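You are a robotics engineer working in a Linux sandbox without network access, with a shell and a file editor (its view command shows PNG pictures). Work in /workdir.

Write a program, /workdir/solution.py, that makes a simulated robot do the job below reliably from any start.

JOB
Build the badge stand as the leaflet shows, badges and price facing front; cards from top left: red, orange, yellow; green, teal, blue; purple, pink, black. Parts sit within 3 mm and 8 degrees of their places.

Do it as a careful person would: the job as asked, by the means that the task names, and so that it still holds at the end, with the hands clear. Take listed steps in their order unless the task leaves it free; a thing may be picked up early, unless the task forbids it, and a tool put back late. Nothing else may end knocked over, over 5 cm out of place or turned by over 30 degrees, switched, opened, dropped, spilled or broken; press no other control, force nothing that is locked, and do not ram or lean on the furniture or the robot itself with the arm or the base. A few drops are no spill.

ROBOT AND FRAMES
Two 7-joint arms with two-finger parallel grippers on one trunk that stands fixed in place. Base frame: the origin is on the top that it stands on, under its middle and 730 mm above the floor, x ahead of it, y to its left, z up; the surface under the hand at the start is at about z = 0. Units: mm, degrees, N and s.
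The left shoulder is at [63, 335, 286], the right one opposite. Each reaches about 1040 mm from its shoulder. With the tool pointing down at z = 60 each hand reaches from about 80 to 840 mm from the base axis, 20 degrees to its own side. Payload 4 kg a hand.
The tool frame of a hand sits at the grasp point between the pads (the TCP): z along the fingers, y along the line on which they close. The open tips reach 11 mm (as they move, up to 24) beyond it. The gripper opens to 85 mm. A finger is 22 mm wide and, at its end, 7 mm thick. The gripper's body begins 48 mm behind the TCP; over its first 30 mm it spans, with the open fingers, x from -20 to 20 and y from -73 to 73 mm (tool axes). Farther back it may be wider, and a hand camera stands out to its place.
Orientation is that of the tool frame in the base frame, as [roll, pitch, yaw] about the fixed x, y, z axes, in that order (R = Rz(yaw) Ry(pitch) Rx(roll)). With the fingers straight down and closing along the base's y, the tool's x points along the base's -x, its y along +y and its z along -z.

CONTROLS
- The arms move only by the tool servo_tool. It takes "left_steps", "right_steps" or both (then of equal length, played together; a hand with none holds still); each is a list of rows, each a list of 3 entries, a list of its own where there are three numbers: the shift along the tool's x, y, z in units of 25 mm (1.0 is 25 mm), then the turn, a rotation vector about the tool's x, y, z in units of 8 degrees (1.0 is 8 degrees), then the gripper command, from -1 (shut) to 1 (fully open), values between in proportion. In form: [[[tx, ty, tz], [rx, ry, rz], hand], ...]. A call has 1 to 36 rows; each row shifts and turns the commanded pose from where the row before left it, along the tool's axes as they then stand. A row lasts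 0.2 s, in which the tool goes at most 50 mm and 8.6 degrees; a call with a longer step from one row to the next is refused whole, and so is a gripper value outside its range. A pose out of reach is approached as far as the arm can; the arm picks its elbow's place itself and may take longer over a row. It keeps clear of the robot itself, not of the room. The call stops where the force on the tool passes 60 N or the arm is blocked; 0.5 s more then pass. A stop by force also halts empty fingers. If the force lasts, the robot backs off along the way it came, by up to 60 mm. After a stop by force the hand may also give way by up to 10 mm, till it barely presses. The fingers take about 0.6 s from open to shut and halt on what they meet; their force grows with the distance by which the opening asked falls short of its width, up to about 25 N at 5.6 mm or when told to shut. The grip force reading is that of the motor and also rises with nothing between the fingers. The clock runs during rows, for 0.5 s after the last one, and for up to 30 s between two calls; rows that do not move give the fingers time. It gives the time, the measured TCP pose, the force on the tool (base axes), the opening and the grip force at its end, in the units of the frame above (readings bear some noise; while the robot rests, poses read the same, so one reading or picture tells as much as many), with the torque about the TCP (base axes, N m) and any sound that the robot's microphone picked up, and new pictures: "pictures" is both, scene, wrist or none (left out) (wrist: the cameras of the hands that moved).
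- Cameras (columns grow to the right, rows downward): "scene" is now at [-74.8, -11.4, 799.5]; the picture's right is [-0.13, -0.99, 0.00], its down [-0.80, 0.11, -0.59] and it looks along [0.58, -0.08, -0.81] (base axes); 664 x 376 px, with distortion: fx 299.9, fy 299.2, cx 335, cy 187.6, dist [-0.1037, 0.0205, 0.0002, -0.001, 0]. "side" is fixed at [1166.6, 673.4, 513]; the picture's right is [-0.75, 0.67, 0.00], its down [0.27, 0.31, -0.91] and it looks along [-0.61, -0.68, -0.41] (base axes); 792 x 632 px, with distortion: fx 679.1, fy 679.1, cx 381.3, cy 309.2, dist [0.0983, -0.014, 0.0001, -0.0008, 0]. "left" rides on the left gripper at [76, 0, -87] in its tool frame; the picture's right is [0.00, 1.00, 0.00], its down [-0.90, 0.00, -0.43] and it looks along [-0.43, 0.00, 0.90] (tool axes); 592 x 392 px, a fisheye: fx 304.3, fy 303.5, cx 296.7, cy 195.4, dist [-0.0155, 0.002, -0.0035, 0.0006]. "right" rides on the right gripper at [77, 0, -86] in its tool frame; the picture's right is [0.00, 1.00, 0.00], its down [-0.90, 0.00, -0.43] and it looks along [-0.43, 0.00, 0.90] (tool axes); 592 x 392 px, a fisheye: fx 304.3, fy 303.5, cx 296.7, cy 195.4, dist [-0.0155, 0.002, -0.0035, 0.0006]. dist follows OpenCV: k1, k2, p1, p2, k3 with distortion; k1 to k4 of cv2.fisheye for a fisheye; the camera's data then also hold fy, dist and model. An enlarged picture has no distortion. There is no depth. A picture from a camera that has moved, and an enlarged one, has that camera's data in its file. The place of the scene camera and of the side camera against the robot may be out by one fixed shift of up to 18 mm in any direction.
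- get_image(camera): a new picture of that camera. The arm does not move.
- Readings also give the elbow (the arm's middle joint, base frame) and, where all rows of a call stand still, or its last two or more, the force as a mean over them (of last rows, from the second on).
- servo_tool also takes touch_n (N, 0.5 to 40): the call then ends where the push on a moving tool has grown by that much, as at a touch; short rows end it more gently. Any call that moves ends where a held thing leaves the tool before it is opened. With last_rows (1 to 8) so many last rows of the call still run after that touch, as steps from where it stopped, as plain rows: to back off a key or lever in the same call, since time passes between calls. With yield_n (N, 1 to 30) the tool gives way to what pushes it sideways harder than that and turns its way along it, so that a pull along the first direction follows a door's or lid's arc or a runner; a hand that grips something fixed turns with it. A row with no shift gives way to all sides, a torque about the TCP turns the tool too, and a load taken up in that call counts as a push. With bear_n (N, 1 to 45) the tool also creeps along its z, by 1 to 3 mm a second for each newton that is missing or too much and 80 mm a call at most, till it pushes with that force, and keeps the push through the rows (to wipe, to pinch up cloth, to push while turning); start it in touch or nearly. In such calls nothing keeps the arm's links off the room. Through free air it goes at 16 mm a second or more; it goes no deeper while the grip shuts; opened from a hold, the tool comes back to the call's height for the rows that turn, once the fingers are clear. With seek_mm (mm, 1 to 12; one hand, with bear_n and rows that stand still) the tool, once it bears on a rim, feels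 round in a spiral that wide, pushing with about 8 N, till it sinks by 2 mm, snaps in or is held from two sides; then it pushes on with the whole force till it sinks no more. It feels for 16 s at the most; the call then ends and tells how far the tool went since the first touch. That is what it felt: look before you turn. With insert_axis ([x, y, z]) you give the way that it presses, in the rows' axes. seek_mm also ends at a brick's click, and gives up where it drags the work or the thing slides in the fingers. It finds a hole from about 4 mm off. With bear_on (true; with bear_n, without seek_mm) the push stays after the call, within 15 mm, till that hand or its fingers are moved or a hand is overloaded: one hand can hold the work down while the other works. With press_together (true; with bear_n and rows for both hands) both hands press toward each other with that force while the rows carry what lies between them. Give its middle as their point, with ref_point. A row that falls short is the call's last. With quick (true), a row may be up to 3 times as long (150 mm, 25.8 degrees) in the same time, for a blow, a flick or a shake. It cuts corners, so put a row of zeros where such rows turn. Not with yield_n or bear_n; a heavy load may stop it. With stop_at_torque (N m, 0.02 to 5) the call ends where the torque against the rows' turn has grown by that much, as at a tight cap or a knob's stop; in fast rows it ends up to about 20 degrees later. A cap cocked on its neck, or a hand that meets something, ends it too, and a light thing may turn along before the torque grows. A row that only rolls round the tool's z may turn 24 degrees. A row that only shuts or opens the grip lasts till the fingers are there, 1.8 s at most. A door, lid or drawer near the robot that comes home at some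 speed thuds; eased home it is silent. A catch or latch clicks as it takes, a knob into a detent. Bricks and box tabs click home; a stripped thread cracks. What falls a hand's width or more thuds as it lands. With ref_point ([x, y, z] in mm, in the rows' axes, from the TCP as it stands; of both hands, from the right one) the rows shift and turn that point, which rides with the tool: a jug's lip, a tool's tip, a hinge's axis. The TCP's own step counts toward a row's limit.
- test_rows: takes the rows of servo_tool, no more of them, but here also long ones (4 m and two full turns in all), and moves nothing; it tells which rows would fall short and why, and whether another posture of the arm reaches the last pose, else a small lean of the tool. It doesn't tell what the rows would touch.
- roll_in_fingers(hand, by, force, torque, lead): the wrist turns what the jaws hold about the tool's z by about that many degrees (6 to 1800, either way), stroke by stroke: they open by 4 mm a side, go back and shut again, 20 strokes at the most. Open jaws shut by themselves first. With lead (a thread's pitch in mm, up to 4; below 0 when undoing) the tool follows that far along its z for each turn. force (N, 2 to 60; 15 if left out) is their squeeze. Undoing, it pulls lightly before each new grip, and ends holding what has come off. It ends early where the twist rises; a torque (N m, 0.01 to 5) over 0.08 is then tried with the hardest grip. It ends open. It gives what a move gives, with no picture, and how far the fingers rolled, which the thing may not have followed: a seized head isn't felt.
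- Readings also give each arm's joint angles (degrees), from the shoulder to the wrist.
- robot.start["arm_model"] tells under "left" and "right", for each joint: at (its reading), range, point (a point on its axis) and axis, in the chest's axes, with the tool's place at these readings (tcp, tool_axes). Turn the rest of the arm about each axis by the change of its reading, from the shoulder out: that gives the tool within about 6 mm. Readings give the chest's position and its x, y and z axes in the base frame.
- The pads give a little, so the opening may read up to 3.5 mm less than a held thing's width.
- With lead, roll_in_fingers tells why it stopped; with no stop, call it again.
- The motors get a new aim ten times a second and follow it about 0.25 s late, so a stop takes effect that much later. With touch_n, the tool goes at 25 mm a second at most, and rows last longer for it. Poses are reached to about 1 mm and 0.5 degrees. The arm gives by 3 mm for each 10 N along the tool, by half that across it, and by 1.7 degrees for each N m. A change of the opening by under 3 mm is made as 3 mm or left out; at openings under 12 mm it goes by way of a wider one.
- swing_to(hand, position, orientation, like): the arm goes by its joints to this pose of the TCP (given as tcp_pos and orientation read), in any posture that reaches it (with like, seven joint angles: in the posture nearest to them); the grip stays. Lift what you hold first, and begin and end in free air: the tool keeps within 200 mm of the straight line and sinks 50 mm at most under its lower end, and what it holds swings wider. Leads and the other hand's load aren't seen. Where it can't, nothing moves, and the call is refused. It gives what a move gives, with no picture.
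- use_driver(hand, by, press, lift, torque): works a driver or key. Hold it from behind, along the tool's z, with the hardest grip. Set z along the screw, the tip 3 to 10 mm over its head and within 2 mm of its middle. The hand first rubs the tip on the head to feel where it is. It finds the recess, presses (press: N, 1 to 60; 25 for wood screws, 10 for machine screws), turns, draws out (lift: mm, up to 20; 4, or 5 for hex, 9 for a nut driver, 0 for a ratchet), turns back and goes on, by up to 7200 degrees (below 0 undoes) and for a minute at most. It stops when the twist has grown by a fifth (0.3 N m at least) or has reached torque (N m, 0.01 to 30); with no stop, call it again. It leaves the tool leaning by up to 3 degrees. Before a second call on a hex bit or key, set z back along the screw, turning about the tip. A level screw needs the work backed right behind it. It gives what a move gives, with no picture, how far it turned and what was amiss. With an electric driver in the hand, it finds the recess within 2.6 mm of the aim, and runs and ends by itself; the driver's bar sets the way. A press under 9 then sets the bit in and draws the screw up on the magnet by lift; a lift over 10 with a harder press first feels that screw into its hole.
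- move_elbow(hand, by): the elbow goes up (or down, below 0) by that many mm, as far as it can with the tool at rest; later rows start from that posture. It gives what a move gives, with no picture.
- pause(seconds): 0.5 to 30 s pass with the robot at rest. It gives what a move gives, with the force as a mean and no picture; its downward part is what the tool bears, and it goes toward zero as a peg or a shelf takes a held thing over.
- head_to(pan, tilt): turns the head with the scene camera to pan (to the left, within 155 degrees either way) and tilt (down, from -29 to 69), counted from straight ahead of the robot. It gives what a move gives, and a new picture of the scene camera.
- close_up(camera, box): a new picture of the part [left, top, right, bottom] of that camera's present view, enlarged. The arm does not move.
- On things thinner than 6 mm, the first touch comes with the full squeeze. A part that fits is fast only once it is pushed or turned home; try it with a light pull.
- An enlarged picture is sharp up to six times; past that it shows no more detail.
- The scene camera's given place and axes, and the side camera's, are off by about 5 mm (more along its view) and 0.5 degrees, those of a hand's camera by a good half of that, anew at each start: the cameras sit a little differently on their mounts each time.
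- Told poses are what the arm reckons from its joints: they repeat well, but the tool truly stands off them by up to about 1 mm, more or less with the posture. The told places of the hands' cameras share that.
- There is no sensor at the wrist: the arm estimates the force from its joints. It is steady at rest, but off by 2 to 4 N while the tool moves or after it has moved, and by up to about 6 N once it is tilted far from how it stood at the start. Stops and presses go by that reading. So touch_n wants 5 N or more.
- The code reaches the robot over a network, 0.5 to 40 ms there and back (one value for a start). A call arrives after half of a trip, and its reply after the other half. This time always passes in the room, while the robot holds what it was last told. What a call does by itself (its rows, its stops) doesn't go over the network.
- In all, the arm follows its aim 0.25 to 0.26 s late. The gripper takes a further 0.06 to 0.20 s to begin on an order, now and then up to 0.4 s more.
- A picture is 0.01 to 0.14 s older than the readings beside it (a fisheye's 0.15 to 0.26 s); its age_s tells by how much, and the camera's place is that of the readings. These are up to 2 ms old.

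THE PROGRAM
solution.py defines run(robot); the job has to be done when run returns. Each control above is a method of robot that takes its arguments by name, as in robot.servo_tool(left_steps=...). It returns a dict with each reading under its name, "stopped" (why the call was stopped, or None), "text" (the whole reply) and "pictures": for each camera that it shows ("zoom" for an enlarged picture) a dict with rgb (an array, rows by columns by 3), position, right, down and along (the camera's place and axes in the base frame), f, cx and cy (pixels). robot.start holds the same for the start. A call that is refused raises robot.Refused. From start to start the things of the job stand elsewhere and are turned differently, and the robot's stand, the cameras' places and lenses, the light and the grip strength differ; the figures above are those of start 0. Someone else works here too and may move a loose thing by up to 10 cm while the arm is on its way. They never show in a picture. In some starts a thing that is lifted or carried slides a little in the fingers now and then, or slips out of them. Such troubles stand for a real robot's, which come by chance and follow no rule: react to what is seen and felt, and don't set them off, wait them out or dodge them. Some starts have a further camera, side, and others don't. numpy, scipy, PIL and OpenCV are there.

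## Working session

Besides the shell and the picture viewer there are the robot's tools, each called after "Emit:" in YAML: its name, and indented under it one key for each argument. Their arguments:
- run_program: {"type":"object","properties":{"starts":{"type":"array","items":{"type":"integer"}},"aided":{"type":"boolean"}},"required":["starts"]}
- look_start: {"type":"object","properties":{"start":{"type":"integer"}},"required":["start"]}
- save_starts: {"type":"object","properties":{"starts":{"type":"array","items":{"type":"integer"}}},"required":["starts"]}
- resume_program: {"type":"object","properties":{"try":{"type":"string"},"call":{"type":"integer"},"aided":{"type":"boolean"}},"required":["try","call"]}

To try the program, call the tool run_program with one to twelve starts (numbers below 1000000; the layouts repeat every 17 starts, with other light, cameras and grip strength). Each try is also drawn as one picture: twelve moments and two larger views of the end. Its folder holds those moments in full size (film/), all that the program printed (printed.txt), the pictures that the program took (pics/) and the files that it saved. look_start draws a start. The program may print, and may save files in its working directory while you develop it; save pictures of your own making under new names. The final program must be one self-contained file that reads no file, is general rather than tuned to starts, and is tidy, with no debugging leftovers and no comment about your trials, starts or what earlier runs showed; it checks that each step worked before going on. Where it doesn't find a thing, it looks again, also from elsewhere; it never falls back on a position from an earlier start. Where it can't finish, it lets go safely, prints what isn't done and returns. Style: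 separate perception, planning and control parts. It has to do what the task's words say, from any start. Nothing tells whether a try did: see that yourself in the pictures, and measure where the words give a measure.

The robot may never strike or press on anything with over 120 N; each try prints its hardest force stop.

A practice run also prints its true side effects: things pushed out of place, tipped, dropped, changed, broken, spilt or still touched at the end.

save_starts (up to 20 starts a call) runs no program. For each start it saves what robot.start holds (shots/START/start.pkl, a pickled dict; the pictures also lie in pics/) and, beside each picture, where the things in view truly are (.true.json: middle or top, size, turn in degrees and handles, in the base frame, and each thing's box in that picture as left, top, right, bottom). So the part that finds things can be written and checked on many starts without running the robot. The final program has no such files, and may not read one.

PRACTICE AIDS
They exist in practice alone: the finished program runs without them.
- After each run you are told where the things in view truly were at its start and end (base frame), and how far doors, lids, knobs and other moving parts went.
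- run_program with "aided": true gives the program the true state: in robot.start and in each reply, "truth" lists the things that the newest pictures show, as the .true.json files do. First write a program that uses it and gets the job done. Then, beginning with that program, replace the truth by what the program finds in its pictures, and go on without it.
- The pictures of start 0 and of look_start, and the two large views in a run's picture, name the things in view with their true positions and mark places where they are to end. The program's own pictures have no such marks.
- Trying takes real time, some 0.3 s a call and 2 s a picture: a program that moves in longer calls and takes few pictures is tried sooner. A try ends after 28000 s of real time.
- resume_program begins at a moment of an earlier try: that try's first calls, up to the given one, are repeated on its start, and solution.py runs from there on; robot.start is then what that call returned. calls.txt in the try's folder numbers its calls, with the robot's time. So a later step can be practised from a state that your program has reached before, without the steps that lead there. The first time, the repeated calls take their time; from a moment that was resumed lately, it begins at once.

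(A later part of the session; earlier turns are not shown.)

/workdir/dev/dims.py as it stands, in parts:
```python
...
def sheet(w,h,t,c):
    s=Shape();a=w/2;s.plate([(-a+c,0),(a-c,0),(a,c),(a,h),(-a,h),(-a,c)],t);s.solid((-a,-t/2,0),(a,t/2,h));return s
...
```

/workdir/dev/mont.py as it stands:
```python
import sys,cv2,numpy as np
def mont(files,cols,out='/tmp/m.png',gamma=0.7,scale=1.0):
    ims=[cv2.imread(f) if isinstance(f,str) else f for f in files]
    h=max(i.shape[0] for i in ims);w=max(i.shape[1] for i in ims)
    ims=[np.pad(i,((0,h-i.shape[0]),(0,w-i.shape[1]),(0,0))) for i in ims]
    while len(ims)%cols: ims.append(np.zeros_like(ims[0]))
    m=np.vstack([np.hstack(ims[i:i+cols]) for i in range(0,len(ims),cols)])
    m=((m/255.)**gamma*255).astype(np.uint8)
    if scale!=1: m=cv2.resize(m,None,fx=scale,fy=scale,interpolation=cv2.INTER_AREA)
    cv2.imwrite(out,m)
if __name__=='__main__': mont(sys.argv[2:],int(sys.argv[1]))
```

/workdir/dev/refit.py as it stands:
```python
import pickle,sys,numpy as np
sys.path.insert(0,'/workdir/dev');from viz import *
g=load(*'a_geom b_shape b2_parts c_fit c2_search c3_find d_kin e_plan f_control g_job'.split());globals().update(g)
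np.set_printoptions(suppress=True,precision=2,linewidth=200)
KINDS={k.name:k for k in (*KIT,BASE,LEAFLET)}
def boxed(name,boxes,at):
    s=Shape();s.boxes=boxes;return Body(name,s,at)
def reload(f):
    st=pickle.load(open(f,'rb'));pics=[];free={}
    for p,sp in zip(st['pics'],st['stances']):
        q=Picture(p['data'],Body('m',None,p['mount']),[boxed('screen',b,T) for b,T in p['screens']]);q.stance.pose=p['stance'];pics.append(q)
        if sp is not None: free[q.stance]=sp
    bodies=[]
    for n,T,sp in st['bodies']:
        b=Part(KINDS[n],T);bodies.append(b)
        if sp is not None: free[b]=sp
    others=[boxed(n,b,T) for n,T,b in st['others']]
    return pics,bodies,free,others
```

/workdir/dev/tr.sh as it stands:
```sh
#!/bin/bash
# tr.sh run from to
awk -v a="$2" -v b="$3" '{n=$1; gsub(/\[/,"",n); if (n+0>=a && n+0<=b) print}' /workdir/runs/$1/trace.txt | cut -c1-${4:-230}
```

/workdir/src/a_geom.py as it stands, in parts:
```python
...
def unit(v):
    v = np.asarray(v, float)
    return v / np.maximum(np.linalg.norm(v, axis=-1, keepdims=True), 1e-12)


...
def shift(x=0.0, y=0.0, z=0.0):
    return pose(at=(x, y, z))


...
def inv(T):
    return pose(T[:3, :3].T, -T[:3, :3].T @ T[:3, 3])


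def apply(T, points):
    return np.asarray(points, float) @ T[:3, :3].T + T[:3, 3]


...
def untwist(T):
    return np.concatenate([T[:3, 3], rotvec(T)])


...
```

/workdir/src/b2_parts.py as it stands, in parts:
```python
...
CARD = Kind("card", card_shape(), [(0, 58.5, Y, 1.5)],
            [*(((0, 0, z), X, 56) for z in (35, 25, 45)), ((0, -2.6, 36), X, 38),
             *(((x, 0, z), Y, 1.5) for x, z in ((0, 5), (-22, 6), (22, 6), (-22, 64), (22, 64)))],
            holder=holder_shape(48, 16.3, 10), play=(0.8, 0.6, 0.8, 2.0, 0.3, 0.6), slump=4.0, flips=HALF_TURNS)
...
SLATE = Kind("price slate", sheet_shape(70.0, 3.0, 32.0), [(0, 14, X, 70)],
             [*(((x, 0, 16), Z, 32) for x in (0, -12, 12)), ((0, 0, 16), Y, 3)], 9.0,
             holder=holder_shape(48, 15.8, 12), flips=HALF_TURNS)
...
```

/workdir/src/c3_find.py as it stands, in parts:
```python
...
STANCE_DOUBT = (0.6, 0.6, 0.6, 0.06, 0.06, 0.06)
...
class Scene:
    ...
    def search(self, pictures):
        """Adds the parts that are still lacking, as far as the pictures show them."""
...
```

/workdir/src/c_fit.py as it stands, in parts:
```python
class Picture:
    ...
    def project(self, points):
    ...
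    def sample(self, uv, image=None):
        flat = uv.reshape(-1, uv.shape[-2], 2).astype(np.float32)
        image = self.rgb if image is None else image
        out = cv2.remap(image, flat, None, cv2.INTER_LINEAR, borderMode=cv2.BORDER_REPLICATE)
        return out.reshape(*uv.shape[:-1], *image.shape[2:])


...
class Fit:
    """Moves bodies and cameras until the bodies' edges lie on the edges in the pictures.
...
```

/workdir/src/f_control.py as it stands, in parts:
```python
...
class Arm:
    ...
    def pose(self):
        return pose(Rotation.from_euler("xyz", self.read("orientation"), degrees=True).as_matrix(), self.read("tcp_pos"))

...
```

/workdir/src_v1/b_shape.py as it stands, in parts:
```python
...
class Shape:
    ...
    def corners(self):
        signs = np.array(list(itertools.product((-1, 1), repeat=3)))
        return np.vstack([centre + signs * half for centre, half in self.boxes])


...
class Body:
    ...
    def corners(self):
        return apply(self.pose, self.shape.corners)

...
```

View /tmp/m.png

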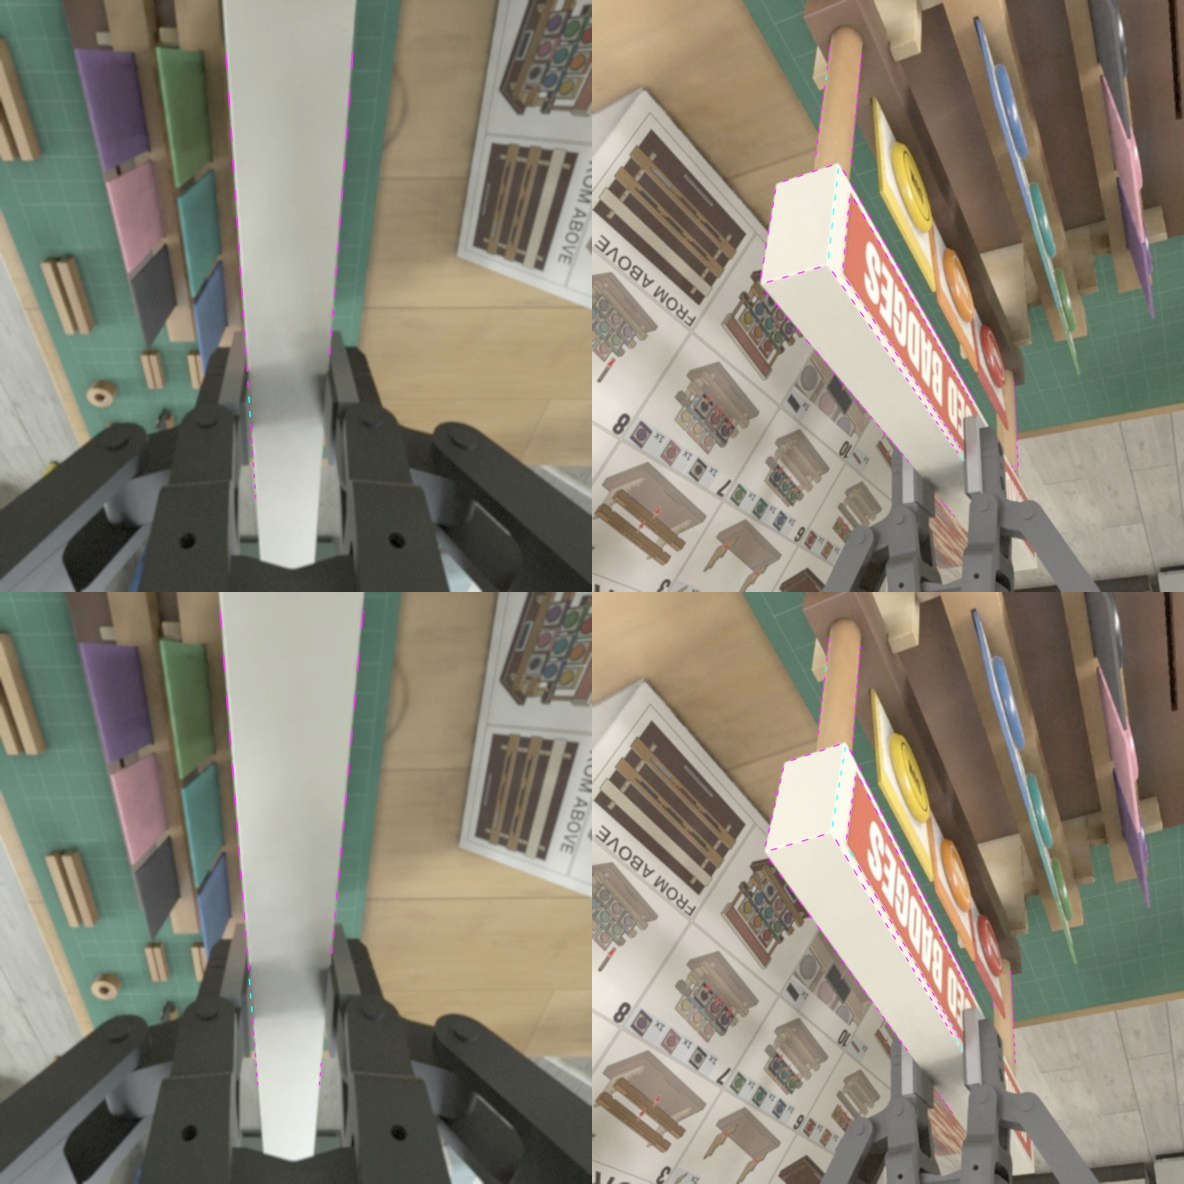

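```bash
cd /workdir && dev/tr.sh 014_start24 68 180 200 | grep -v "fit\|ELBOW" | head -40; dev/tr.sh 014_start24 520 562 220
```

```text
[74 t=189]   held w 6.1 f 19.8 J [  4.  68. -42.  35.  38.  86.  64.]
[75 t=191]   call left stop: out of reach pos [725.5 163.3 117.7] F [-1.3  1.  -0.1] w 6.1
[78 t=196]    err True [-0.26  1.14 11.85  0.45 -0.05 -0.01]
[81 t=200]    err True [ 0.66 -0.55  3.87 -0.13 -0.07  0.06]
[82 t=202]   pressed 0 False [ 0.51 -0.05 -0.56 -0.13 -0.17  0.06] F [-1.5  1.3  5.9]
[85 t=204]    err True [ 0.32  0.07  6.85  0.1  -0.13 -0.02]
[88 t=206]    err True [ 0.58 -0.03  3.91 -0.03 -0.12  0.04]
[89 t=211]   pressed 1 False [ 0.73 -0.58 -0.52 -0.13 -0.22  0.04] F [-2.2  0.3  5.1]
[92 t=213]    err True [ 1.11 -0.78  7.17  0.13 -0.15 -0.08]
[95 t=215]    err True [-0.14 -0.11  3.64 -0.05 -0.15  0.03]
[96 t=221]   pressed 2 False [ 0.21 -0.22 -0.48 -0.05 -0.25  0.03] F [-1.5 -0.4  5.7]
[99 t=222]    err True [ 0.32  0.45  6.93  0.1  -0.15 -0.03]
[102 t=224]    err True [-0.13 -0.53  3.58 -0.02 -0.14  0.05]
[103 t=230]   pressed 3 False [-0.08 -0.63 -0.55 -0.02 -0.24  0.05] F [-4.   0.5  6.7]
[106 t=232]    err True [-0.69 -0.26  6.38  0.22 -0.13 -0.08]
[109 t=234]    err True [ 0.42 -0.93  3.94 -0.48 -0.21 -0.01]
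[110 t=240]   call left stop: stopped in row 26 (left hand): the force on the tool changed pos [520.3 112.3 115.3] F [-1.4  0.7 -0.1] w 6.1
[110 t=240]   pressed 4 False [ 0.22  0.01 -0.27  0.02 -0.21 -0.02] F [-1.4  0.7 -0.1]
[113 t=241]    err True [-0.19  0.35  6.96  0.1  -0.12  0.01]
[116 t=243]    err True [ 0.36  0.21  3.94 -0.03 -0.11  0.1 ]
[117 t=249]   pressed 5 False [ 1.21 -0.15 -0.59 -0.13 -0.21  0.1 ] F [-2.1  1.4  5.5]
[120 t=250]    err True [ 1.63  0.27  6.74  0.09 -0.16 -0.04]
[123 t=252]    err True [ 0.2  -0.6   3.24 -0.05 -0.17  0.07]
[124 t=258]   pressed 6 False [ 0.3   0.1  -0.36 -0.05 -0.17  0.07] F [-1.7  1.9  6.3]
[127 t=260]    err True [ 0.05  0.37  6.66  0.11 -0.14  0.01]
[130 t=262]    err True [ 0.28  0.2   3.78 -0.02 -0.12  0.1 ]
[131 t=268]   pressed 7 False [ 0.73 -0.25 -0.35 -0.12 -0.22  0.1 ] F [-0.9  0.9  6.2]
[132 t=269]  SETDOWN
[135 t=280]   call left stop: stopped in row 6 (left hand): the force on the tool changed  pos [ 519.2 -160.6   95.4] F [-0.6 -0.5  1.3] w 6.1
[138 t=284] TROUBLE in install Mislaid the cheek did not go in
[138 t=284]  LOOKING for cheek [ 559.98 -161.19   10.38] lost138
[149 t=313]   call right stop: out of reach pos [ 481.  -399.7  331.2] F [-1.4 -1.   0.6] w 84.8
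[155 t=326]   recover True
[155 t=326]  FOUND cheek [ 559.74 -161.05   57.66] x [1. 0. 0.] z [-0. -0.  1.] TRUE stepped cheek [559.0, -161.0, 57.0] yaw -180.0 tilt 0 z [9.0, 104.0]
[155 t=326]  pick right [ 559.89 -160.92   10.16] tool [-40.     0.    86.42] lean 0 w 6 open 21.0
[162 t=344]   held w 6.1 f 20.7 J [ 13.  36. -10.  93.   7.  51. -26.]
[165 t=348]    err True [-0.66 -0.23 12.96  0.42  0.07  0.24]
[168 t=351]    err True [ 0.43 -0.01  4.77 -0.02 -0.04 -0.28]
[170 t=356]   pressed 0 True [ -0.03   0.11 -10.6   -0.12   0.06  -0.18] F [ 0.3 -1.2  1. ]
[175 t=360]    err True [ -0.13  -0.19 -10.75  -0.21   0.03  -0.18]
[522 t=906]   fit126 price  s=0.81/45 x=0.43 z=0.84 d=[ 0.01  1.74 -2.36 -1.65  0.06  0.02] | base s=0.89/67 x=0.91 z=0.89 st=[-0.12 -0.38 -0.16]
[522 t=906]   fit127 price  s=0.81/45 x=0.39 z=0.84 d=[-0.    1.84  1.42 -1.83  0.06  0.01] | base s=0.90/67 x=0.91 z=0.90 st=[-0.06 -0.45 -0.17]
[522 t=906]   fit128 price  s=0.40/33 x=0.29 z=0.44 d=[-0.38 -0.99 -1.72  2.17  0.34 -0.39] | base s=0.90/45 x=0.91 z=0.90 st=[ 0.17 -0.13 -0.13]
[522 t=906]    err True [ 1.42  2.48  8.78 -1.72  0.15 -0.15]
[525 t=908]   fit129 price  s=0.84/46 x=0.35 z=0.89 d=[ 0.07  0.11 -0.37 -0.19 -0.   -0.01] | base s=0.90/50 x=0.91 z=0.90 st=[-0.1  -0.07 -0.1 ]
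[525 t=908]   fit130 price  s=0.84/45 x=0.39 z=0.90 d=[ 0.11  0.22  3.39 -0.36 -0.02 -0.04] | base s=0.91/50 x=0.92 z=0.91 st=[-0.02 -0.13 -0.11]
[525 t=908]   fit131 price  s=0.50/25 x=0.47 z=0.51 d=[ 0.06 -2.28 -2.42  2.18 -0.1   0.12] | base s=0.90/46 x=0.91 z=0.90 st=[ 0.03 -0.12 -0.16]
[525 t=908]    err True [-0.25  0.99  3.25 -0.58 -0.28 -0.21]
[528 t=910]   fit132 price  s=0.77/52 x=0.26 z=0.84 d=[ 0.06 -0.01 -0.64 -0.75 -0.02 -0.  ] | base s=0.92/50 x=0.93 z=0.92 st=[-0.26  0.04 -0.04]
[528 t=910]   fit133 price  s=0.80/52 x=0.32 z=0.86 d=[-0.01  0.32  2.71 -1.29 -0.02 -0.02] | base s=0.93/50 x=0.93 z=0.93 st=[-0.04 -0.13 -0.08]
[528 t=910]   fit134 price  s=0.49/43 x=0.44 z=0.51 d=[-0.09 -0.22 -1.18 -3.34 -0.09 -0.16] | base s=0.93/49 x=0.93 z=0.93 st=[ 0.02 -0.02  0.01]
[528 t=910]    err False [-0.01  0.58  4.27 -0.08 -0.18 -0.21]
[531 t=912]   fit135 price  s=0.79/52 x=0.29 z=0.85 d=[-0.01  0.38 -1.32 -1.22 -0.01 -0.  ] | base s=0.93/50 x=0.93 z=0.93 st=[-0.12  0.   -0.05]
[531 t=912]   fit136 price  s=0.79/52 x=0.31 z=0.85 d=[-0.03  0.48  2.49 -1.37 -0.02 -0.02] | base s=0.93/50 x=0.93 z=0.93 st=[-0.06 -0.04 -0.04]
[531 t=912]   fit137 price  s=0.47/34 x=0.43 z=0.50 d=[-0.76 -0.88  1.48 -0.26  0.03  0.01] | base s=0.91/37 x=0.91 z=0.91 st=[-0.06 -0.    0.  ]
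[531 t=912]    err False [-0.01  0.58  4.37 -0.08 -0.18 -0.21]
[534 t=915]   fit138 price  s=0.84/45 x=0.42 z=0.90 d=[-0.1   0.56 -1.62 -1.32  0.03  0.03] | base s=0.93/53 x=0.93 z=0.93 st=[-0.19  0.08 -0.03]
[534 t=915]   fit139 price  s=0.84/45 x=0.42 z=0.90 d=[-0.09  0.63  2.24 -1.43  0.04  0.03] | base s=0.93/53 x=0.93 z=0.93 st=[-0.2  -0.06 -0.01]
[534 t=915]   fit140 price  s=0.44/32 x=0.52 z=0.42 d=[-0.04  1.35 -0.42  0.78  0.03 -0.22] | base s=0.93/52 x=0.93 z=0.93 st=[-0.37 -0.04  0.  ]
[534 t=915]    err True [-0.38  1.45  2.74 -1.51 -0.13 -0.18]
[537 t=917]   fit141 price  s=0.74/47 x=0.25 z=0.82 d=[-0.01 -0.35  0.95  0.81  0.    0.01] | base s=0.94/57 x=0.94 z=0.94 st=[-0.01 -0.1   0.01]
[537 t=917]   fit142 price  s=0.71/43 x=0.29 z=0.78 d=[ 0.2   2.51  3.38  3.12 -0.04  0.02] | base s=0.92/67 x=0.93 z=0.92 st=[-0.07 -0.19  0.02]
[537 t=917]   fit143 price  s=0.46/31 x=0.42 z=0.48 d=[-0.54 -0.88 -0.91 -4.84 -0.08  0.16] | base s=0.93/41 x=0.93 z=0.93 st=[-0.19  0.01 -0.01]
[537 t=917]    err False [ 0.78 -0.04  4.04 -0.01  0.07  0.13]
[540 t=920]   fit144 price  s=0.61/55 x=0.19 z=0.69 d=[-0.01  1.47 -1.62 -0.26 -0.03 -0.  ] | base s=0.83/60 x=0.94 z=0.83 st=[-0.37  0.04 -0.13]
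[540 t=920]   fit145 price  s=0.61/57 x=0.18 z=0.69 d=[-0.03  1.56  2.25 -0.31 -0.04 -0.03] | base s=0.83/61 x=0.94 z=0.83 st=[-0.32 -0.02 -0.09]
[540 t=920]   fit146 price  s=0.43/34 x=0.41 z=0.44 d=[-0.61 -0.02 -0.26 -2.05 -0.    0.06] | base s=0.80/48 x=0.92 z=0.80 st=[-0.33 -0.02 -0.09]
[540 t=920]    err False [ 0.78 -0.04  4.04 -0.01  0.07  0.13]
[542 t=920]   fit147 price  s=0.62/59 x=0.38 z=0.69 d=[-0.59  1.19 -1.2   0.03  0.07  0.09] | base s=0.82/60 x=0.93 z=0.82 st=[-0.4   0.27 -0.24]
[542 t=920]   fit148 price  s=0.53/57 x=0.26 z=0.58 d=[ 0.16  3.67  1.63  2.33 -0.13 -0.1 ] | base s=0.84/75 x=0.93 z=0.84 st=[-0.27 -0.17 -0.01]
[542 t=920]   fit149 price  s=0.39/34 x=0.36 z=0.42 d=[ 0.15  2.3  -0.5   1.7   0.01 -0.17] | base s=0.83/60 x=0.94 z=0.83 st=[-0.33 -0.1  -0.05]
[542 t=920]    err True [-0.36  1.28  2.58  0.02  0.14  0.24]
[545 t=923]   fit150 price  s=0.60/61 x=0.39 z=0.62 d=[ 0.01 -0.16  0.4  -0.22  0.01  0.04] | base s=0.94/58 x=0.94 z=0.94 st=[-0.25  0.05 -0.12]
[545 t=923]   fit151 price  s=0.56/57 x=0.23 z=0.63 d=[ 0.08  4.34  0.65  1.16 -0.15 -0.12] | base s=0.82/64 x=0.82 z=0.82 st=[-0.3  -0.14 -0.05]
[545 t=923]   fit152 price  s=0.41/34 x=0.39 z=0.42 d=[ 0.13 -2.49 -2.46 -5.6  -0.06 -0.06] | base s=0.93/45 x=0.93 z=0.93 st=[-0.37  0.03 -0.13]
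[545 t=923]    err True [-0.26 -1.09  4.98 -0.21  0.15  0.29]
[548 t=924]   fit153 price  s=0.60/62 x=0.40 z=0.63 d=[-0.11  0.44 -0.62  0.22 -0.   -0.04] | base s=0.93/53 x=0.93 z=0.93 st=[-0.38  0.27 -0.2 ]
[548 t=924]   fit154 price  s=0.59/57 x=0.28 z=0.64 d=[-0.38  0.9   2.68 -0.32  0.04 -0.04] | base s=0.80/63 x=0.92 z=0.80 st=[-0.33 -0.01 -0.1 ]
[548 t=924]   fit155 price  s=0.41/35 x=0.29 z=0.47 d=[ 0.5  -0.74 -1.22 -4.37 -0.22 -0.08] | base s=0.78/50 x=0.90 z=0.78 st=[-0.28  0.04 -0.1 ]
[548 t=924]    err True [ 0.31  0.99  3.    0.52  0.15 -0.25]
[551 t=927]   fit156 price  s=0.58/63 x=0.46 z=0.60 d=[ 0.   -0.53  0.56  0.04  0.02  0.03] | base s=0.93/59 x=0.93 z=0.93 st=[-0.15  0.01 -0.05]
[551 t=927]   fit157 price  s=0.57/66 x=0.12 z=0.64 d=[0.39 2.38 2.78 2.03 0.11 0.11] | base s=0.81/64 x=0.90 z=0.81 st=[-0.26 -0.14 -0.06]
[551 t=927]   fit158 price  s=0.36/37 x=0.23 z=0.43 d=[ 0.05  0.39 -1.4  -0.87  0.06 -0.19] | base s=0.81/53 x=0.91 z=0.81 st=[-0.37  0.08 -0.15]
[551 t=927]    err True [ 0.09 -1.23  5.03  0.06  0.18 -0.21]
[554 t=929]   fit159 price  s=0.60/65 x=0.39 z=0.64 d=[ 0.04  0.33 -0.51 -0.31  0.03 -0.  ] | base s=0.94/58 x=0.94 z=0.94 st=[-0.28  0.14 -0.17]
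[554 t=929]   fit160 price  s=0.59/50 x=0.32 z=0.65 d=[ 0.71  2.07  1.11 -1.42 -0.12 -0.22] | base s=0.84/61 x=0.94 z=0.84 st=[-0.25 -0.08 -0.03]
[554 t=929]   fit161 price  s=0.42/37 x=0.25 z=0.49 d=[-0.42  0.53 -1.46 -2.62  0.    0.05] | base s=0.91/54 x=0.91 z=0.91 st=[-0.15 -0.01 -0.04]
[554 t=929]    err True [-0.07  0.45  3.12 -0.25  0.21 -0.22]
[557 t=938]   pressed 4 True [-0.33 -0.05 -6.69 -0.25 -0.09  0.26] F [-2.9  1.8  4.1]
[562 t=942]   fit162 price  s=0.27/47 x=0.09 z=0.35 d=[-0.35 -0.31 -0.15  0.33 -0.02  0.08] | base s=0.85/46 x=0.85 z=0.85 st=[-0.25  0.05 -0.1 ]
[562 t=942]    err False [ 0.  0. -9.  0.  0.  0.]
[562 t=942] TROUBLE in install Mislaid the price slate does not seem to sit right
[562 t=942]  LOOKING for price slate [645.86  15.05  20.86] lost562
```

```bash
cd /workdir && python3 dev/mont.py 1 runs/014_start24/f129.jpg runs/014_start24/f159.jpg; cp /tmp/m.png /tmp/m1.png; dev/tr.sh 014_start24 76 103 200 | grep fit;  python3 dev/mont.py 1 runs/014_start24/f008.jpg runs/014_start24/f012.jpg
```

```text
[78 t=196]   fit18 cheek s=0.78/152 x=0.73 z=0.76 d=[ 0.38  0.35  0.55  0.51 -0.13 -0.11] | base s=0.87/145 x=0.89 z=0.87 st=[ 0.04 -0.8  -1.06]
[81 t=200]   fit19 cheek s=0.80/131 x=0.69 z=0.83 d=[ 0.35 -0.26 -0.18 -0.07 -0.02  0.08] | base s=0.89/94 x=0.90 z=0.89 st=[-0.07 -0.82 -0.84]
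[85 t=204]   fit20 cheek s=0.78/151 x=0.73 z=0.76 d=[ 0.05  0.45  0.77  0.22 -0.07 -0.07] | base s=0.89/119 x=0.90 z=0.89 st=[-0.07 -0.55 -1.19]
[88 t=206]   fit21 cheek s=0.81/131 x=0.72 z=0.83 d=[-0.04 -0.31 -0.54 -0.13  0.01  0.08] | base s=0.88/95 x=0.89 z=0.88 st=[-0.13 -0.59 -0.8 ]
[92 t=213]   fit22 cheek s=0.77/156 x=0.72 z=0.76 d=[ 0.19 -0.13  0.32  0.15 -0.04 -0.12] | base s=0.88/119 x=0.91 z=0.88 st=[-0.15 -0.69 -1.26]
[95 t=215]   fit23 cheek s=0.77/156 x=0.72 z=0.77 d=[-0.12 -0.01 -0.04 -0.18  0.    0.11] | base s=0.88/96 x=0.90 z=0.88 st=[-0.19 -0.51 -0.95]
[99 t=222]   fit24 cheek s=0.78/156 x=0.74 z=0.77 d=[ 0.12  0.15  0.15  0.15 -0.   -0.07] | base s=0.90/121 x=0.90 z=0.90 st=[-0.1  -0.46 -1.19]
[102 t=224]   fit25 cheek s=0.79/135 x=0.71 z=0.81 d=[-0.03 -0.19 -0.26 -0.12  0.01  0.09] | base s=0.88/95 x=0.90 z=0.88 st=[-0.21 -0.62 -0.82]
```

View /tmp/m1.png

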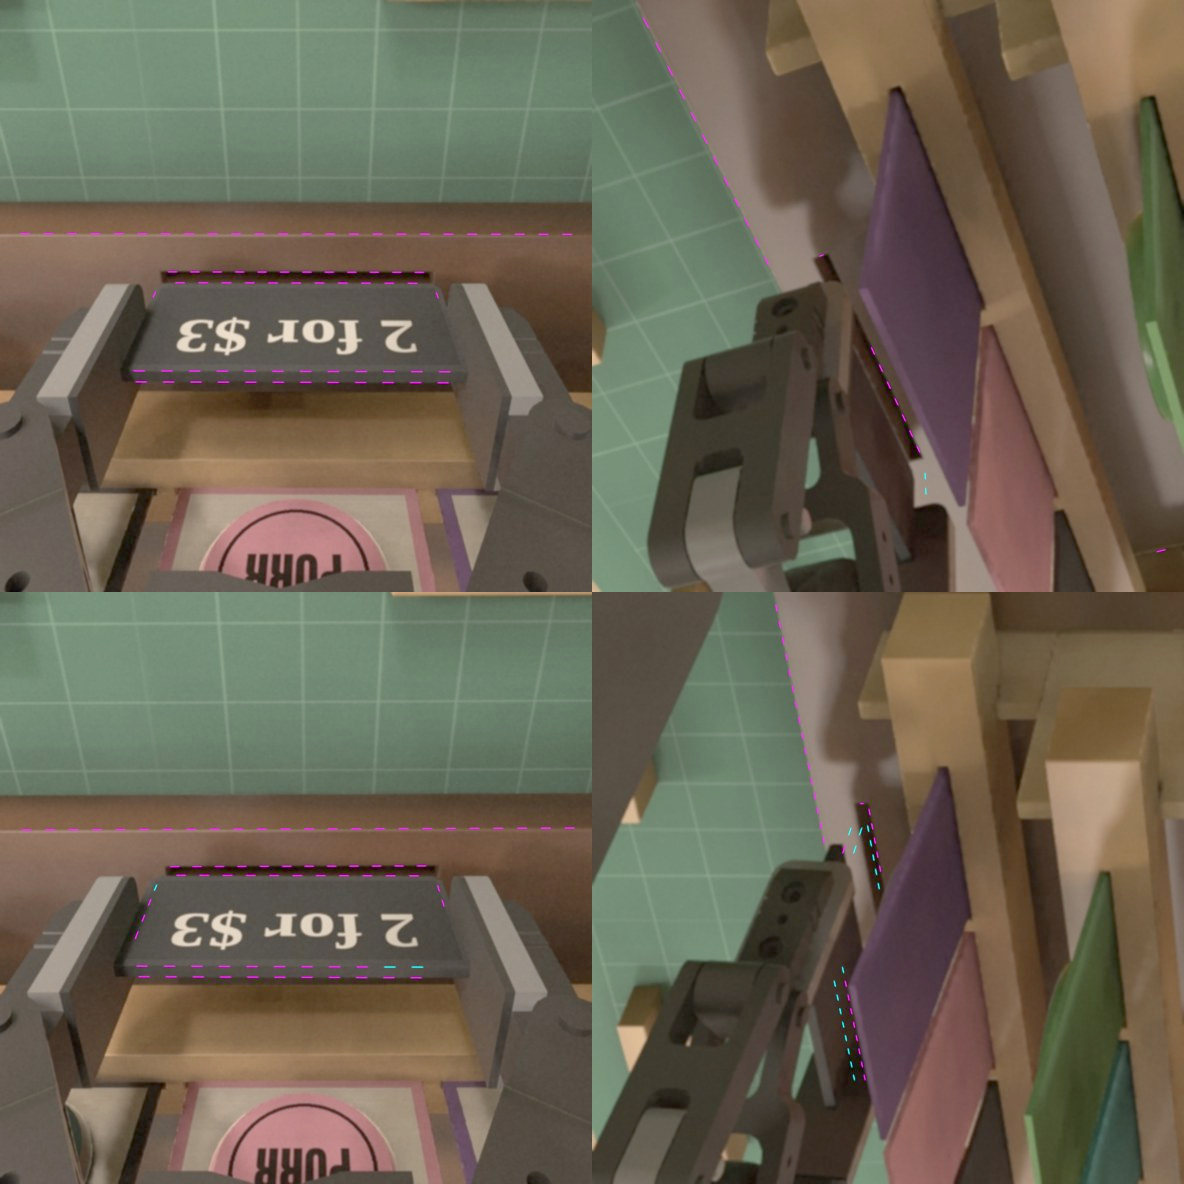

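View /tmp/m.png

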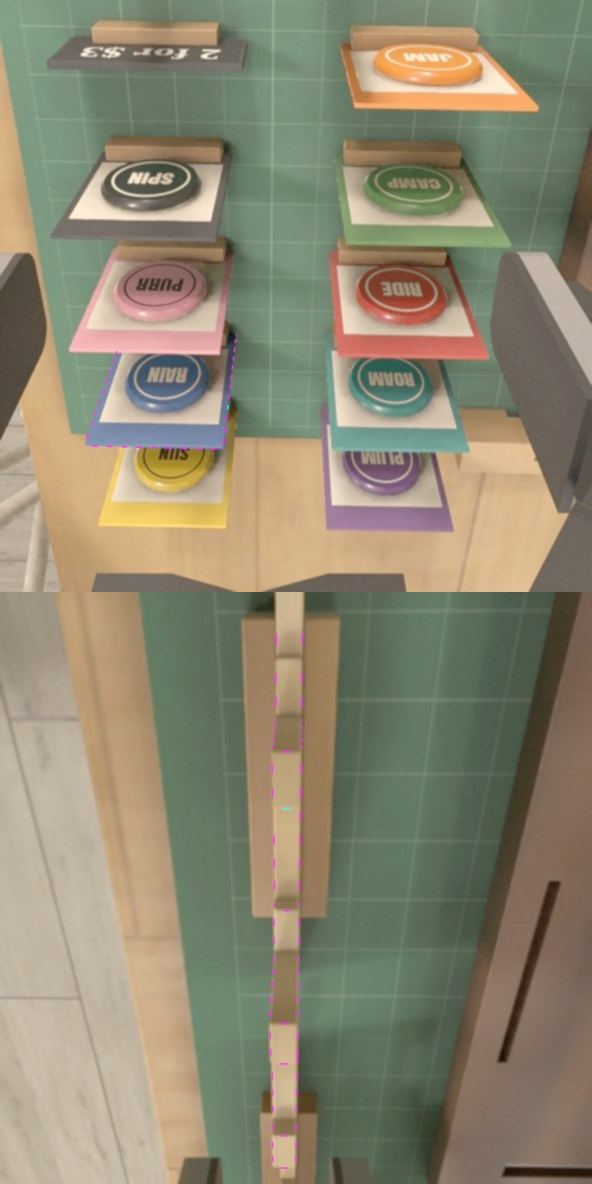

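```bash
cd /workdir && python3 - <<'E'
import sys;sys.path.insert(0,'dev')
from refit import *
for f in (19,21,23,25):
  for loose in (1,4):
    pics,bodies,free,others=reload(f'runs/014_start24/f{f:03d}.pkl')
    free[pics[1].stance]=np.array(STANCE_DOUBT)*loose
    free[bodies[0]]=free[bodies[0]]*loose**2
    st=pics[1].stance.pose.copy()
    F=Fit(pics,bodies,free,others,starts=40)
    print(f,loose,untwist(inv(bodies[1].pose@shift(-9,98))@bodies[0].pose),untwist(inv(st)@pics[1].stance.pose),bodies[1].pose[:3,3],round(F.score))
E
python3 dev/mont.py 1 runs/014_start24/f021.jpg; grep SURVEY runs/014_start24/trace.txt | cut -c1-150
```

```text
19 1 [ 0.66 -0.55  3.87 -0.13 -0.07  0.06] [-0.07 -0.82 -0.84  0.02 -0.02  0.02] [569.93  13.55  29.87] 187
19 4 [ 0.53 -0.84  4.   -0.34  0.01  0.22] [-0.43 -0.97 -1.41  0.01  0.05  0.04] [569.99  13.55  29.93] 193
21 1 [ 0.58 -0.03  3.91 -0.03 -0.12  0.04] [-0.13 -0.59 -0.8   0.01 -0.02  0.  ] [570.08  13.69  30.08] 188
21 4 [ 0.43 -0.34  4.01 -0.29 -0.07  0.21] [-0.35 -0.66 -1.32  0.02  0.02 -0.01] [570.14  13.66  30.14] 193
23 1 [-0.14 -0.11  3.64 -0.05 -0.15  0.03] [-0.19 -0.51 -0.95  0.01 -0.02  0.01] [570.17  13.72  30.23] 204
23 4 [-0.26 -0.3   3.7  -0.31 -0.08  0.21] [-0.53 -0.7  -1.36  0.01  0.06 -0.  ] [570.13  13.73  30.17] 194
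25 1 [-0.13 -0.53  3.58 -0.02 -0.14  0.05] [-0.21 -0.62 -0.82  0.02 -0.03  0.01] [570.14  13.59  30.1 ] 190
25 4 [-0.27 -0.84  3.7  -0.29 -0.07  0.2 ] [-0.5  -0.62 -1.42  0.04  0.02  0.  ] [570.22  13.58  30.18] 197
[44 t=135] SURVEY [array([ 4.09,  1.07, -3.58,  0.09, -0.14, -0.03]), array([ 1.65, -2.57,  8.27,  0.29, -0.28, -0.02])] [569.77  14.45  29.  ] header
```

View /tmp/m.png

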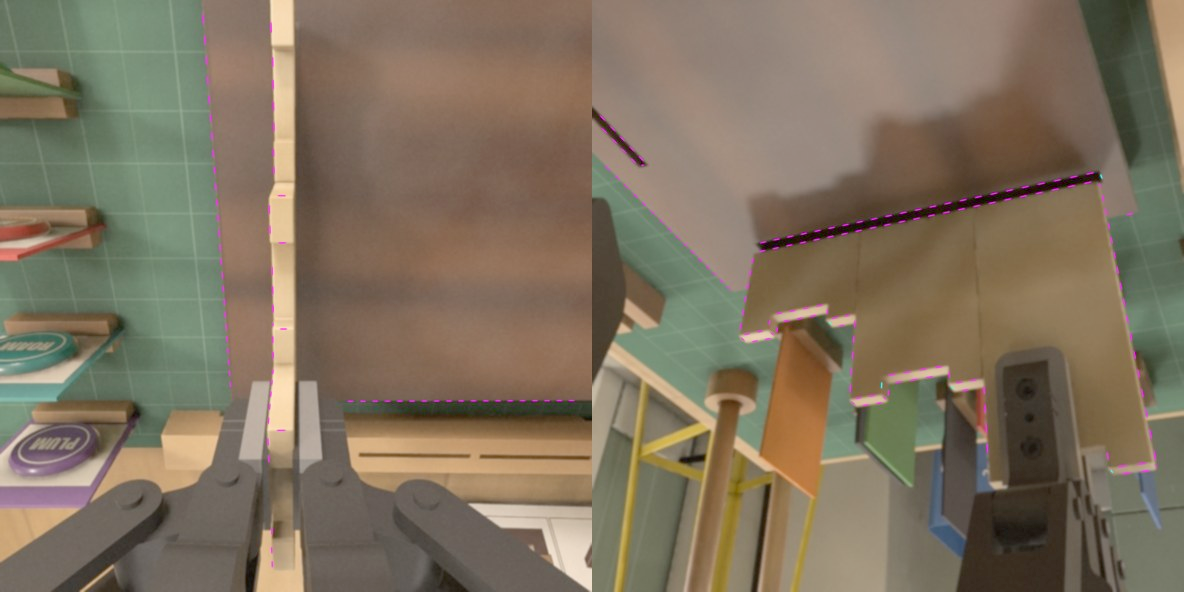

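```bash
cd /workdir && cat > /tmp/t.py <<'E'
import sys,glob,re;sys.path.insert(0,'dev')
from refit import *
ims=[];rows=[]
def portrait(sheet,pic,others):
    w,f,top=np.abs(sheet.shape.corners[:8]).max(0)
    s=np.sign(apply(inv(sheet.pose),pic.pose[:3,3])[1])
    pts=apply(sheet.pose,np.stack(np.broadcast_arrays(np.arange(-w,w,.5)[None]*-s,s*f,np.arange(top,0,-.5)[:,None]),-1))
    return pic.sample(pic.project(pts)),s
for run in ('014_start28','014_start18'):
  for l in open(f'runs/{run}/trace.txt'):
    m=re.search(r'fit(\d+) (card|price|\w+ ca?|\w+ ) +s=',l)
    if not m: continue
    pics,bodies,free,others=reload(f'runs/{run}/f{int(m[1]):03d}.pkl')
    if bodies[0].kind not in(CARD,SLATE): continue
    Fit(pics,bodies,free,others,starts=8)
    p=pics[-1];e=unit(apply(inv(bodies[0].pose),p.pose[:3,3])-bodies[0].kind.middle)
    if abs(e[1])<.3: continue
    im,s=portrait(bodies[0],p,others)
    ims.append(np.clip(im[...,::-1],0,255).astype(np.uint8))
    if len(ims)%40==0: break
mont(ims,10,gamma=1)
E
python3 /tmp/t.py
```

```text
Traceback (most recent call last):
  File "/tmp/t.py", line 13, in <module>
    pics,bodies,free,others=reload(f'runs/{run}/f{int(m[1]):03d}.pkl')
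                            ~~~~~~^^^^^^^^^^^^^^^^^^^^^^^^^^^^^^^^^^^^
  File "/workdir/dev/refit.py", line 15, in reload
    b=Part(KINDS[n],T);bodies.append(b)
           ~~~~~^^^
KeyError: 'holder'
```

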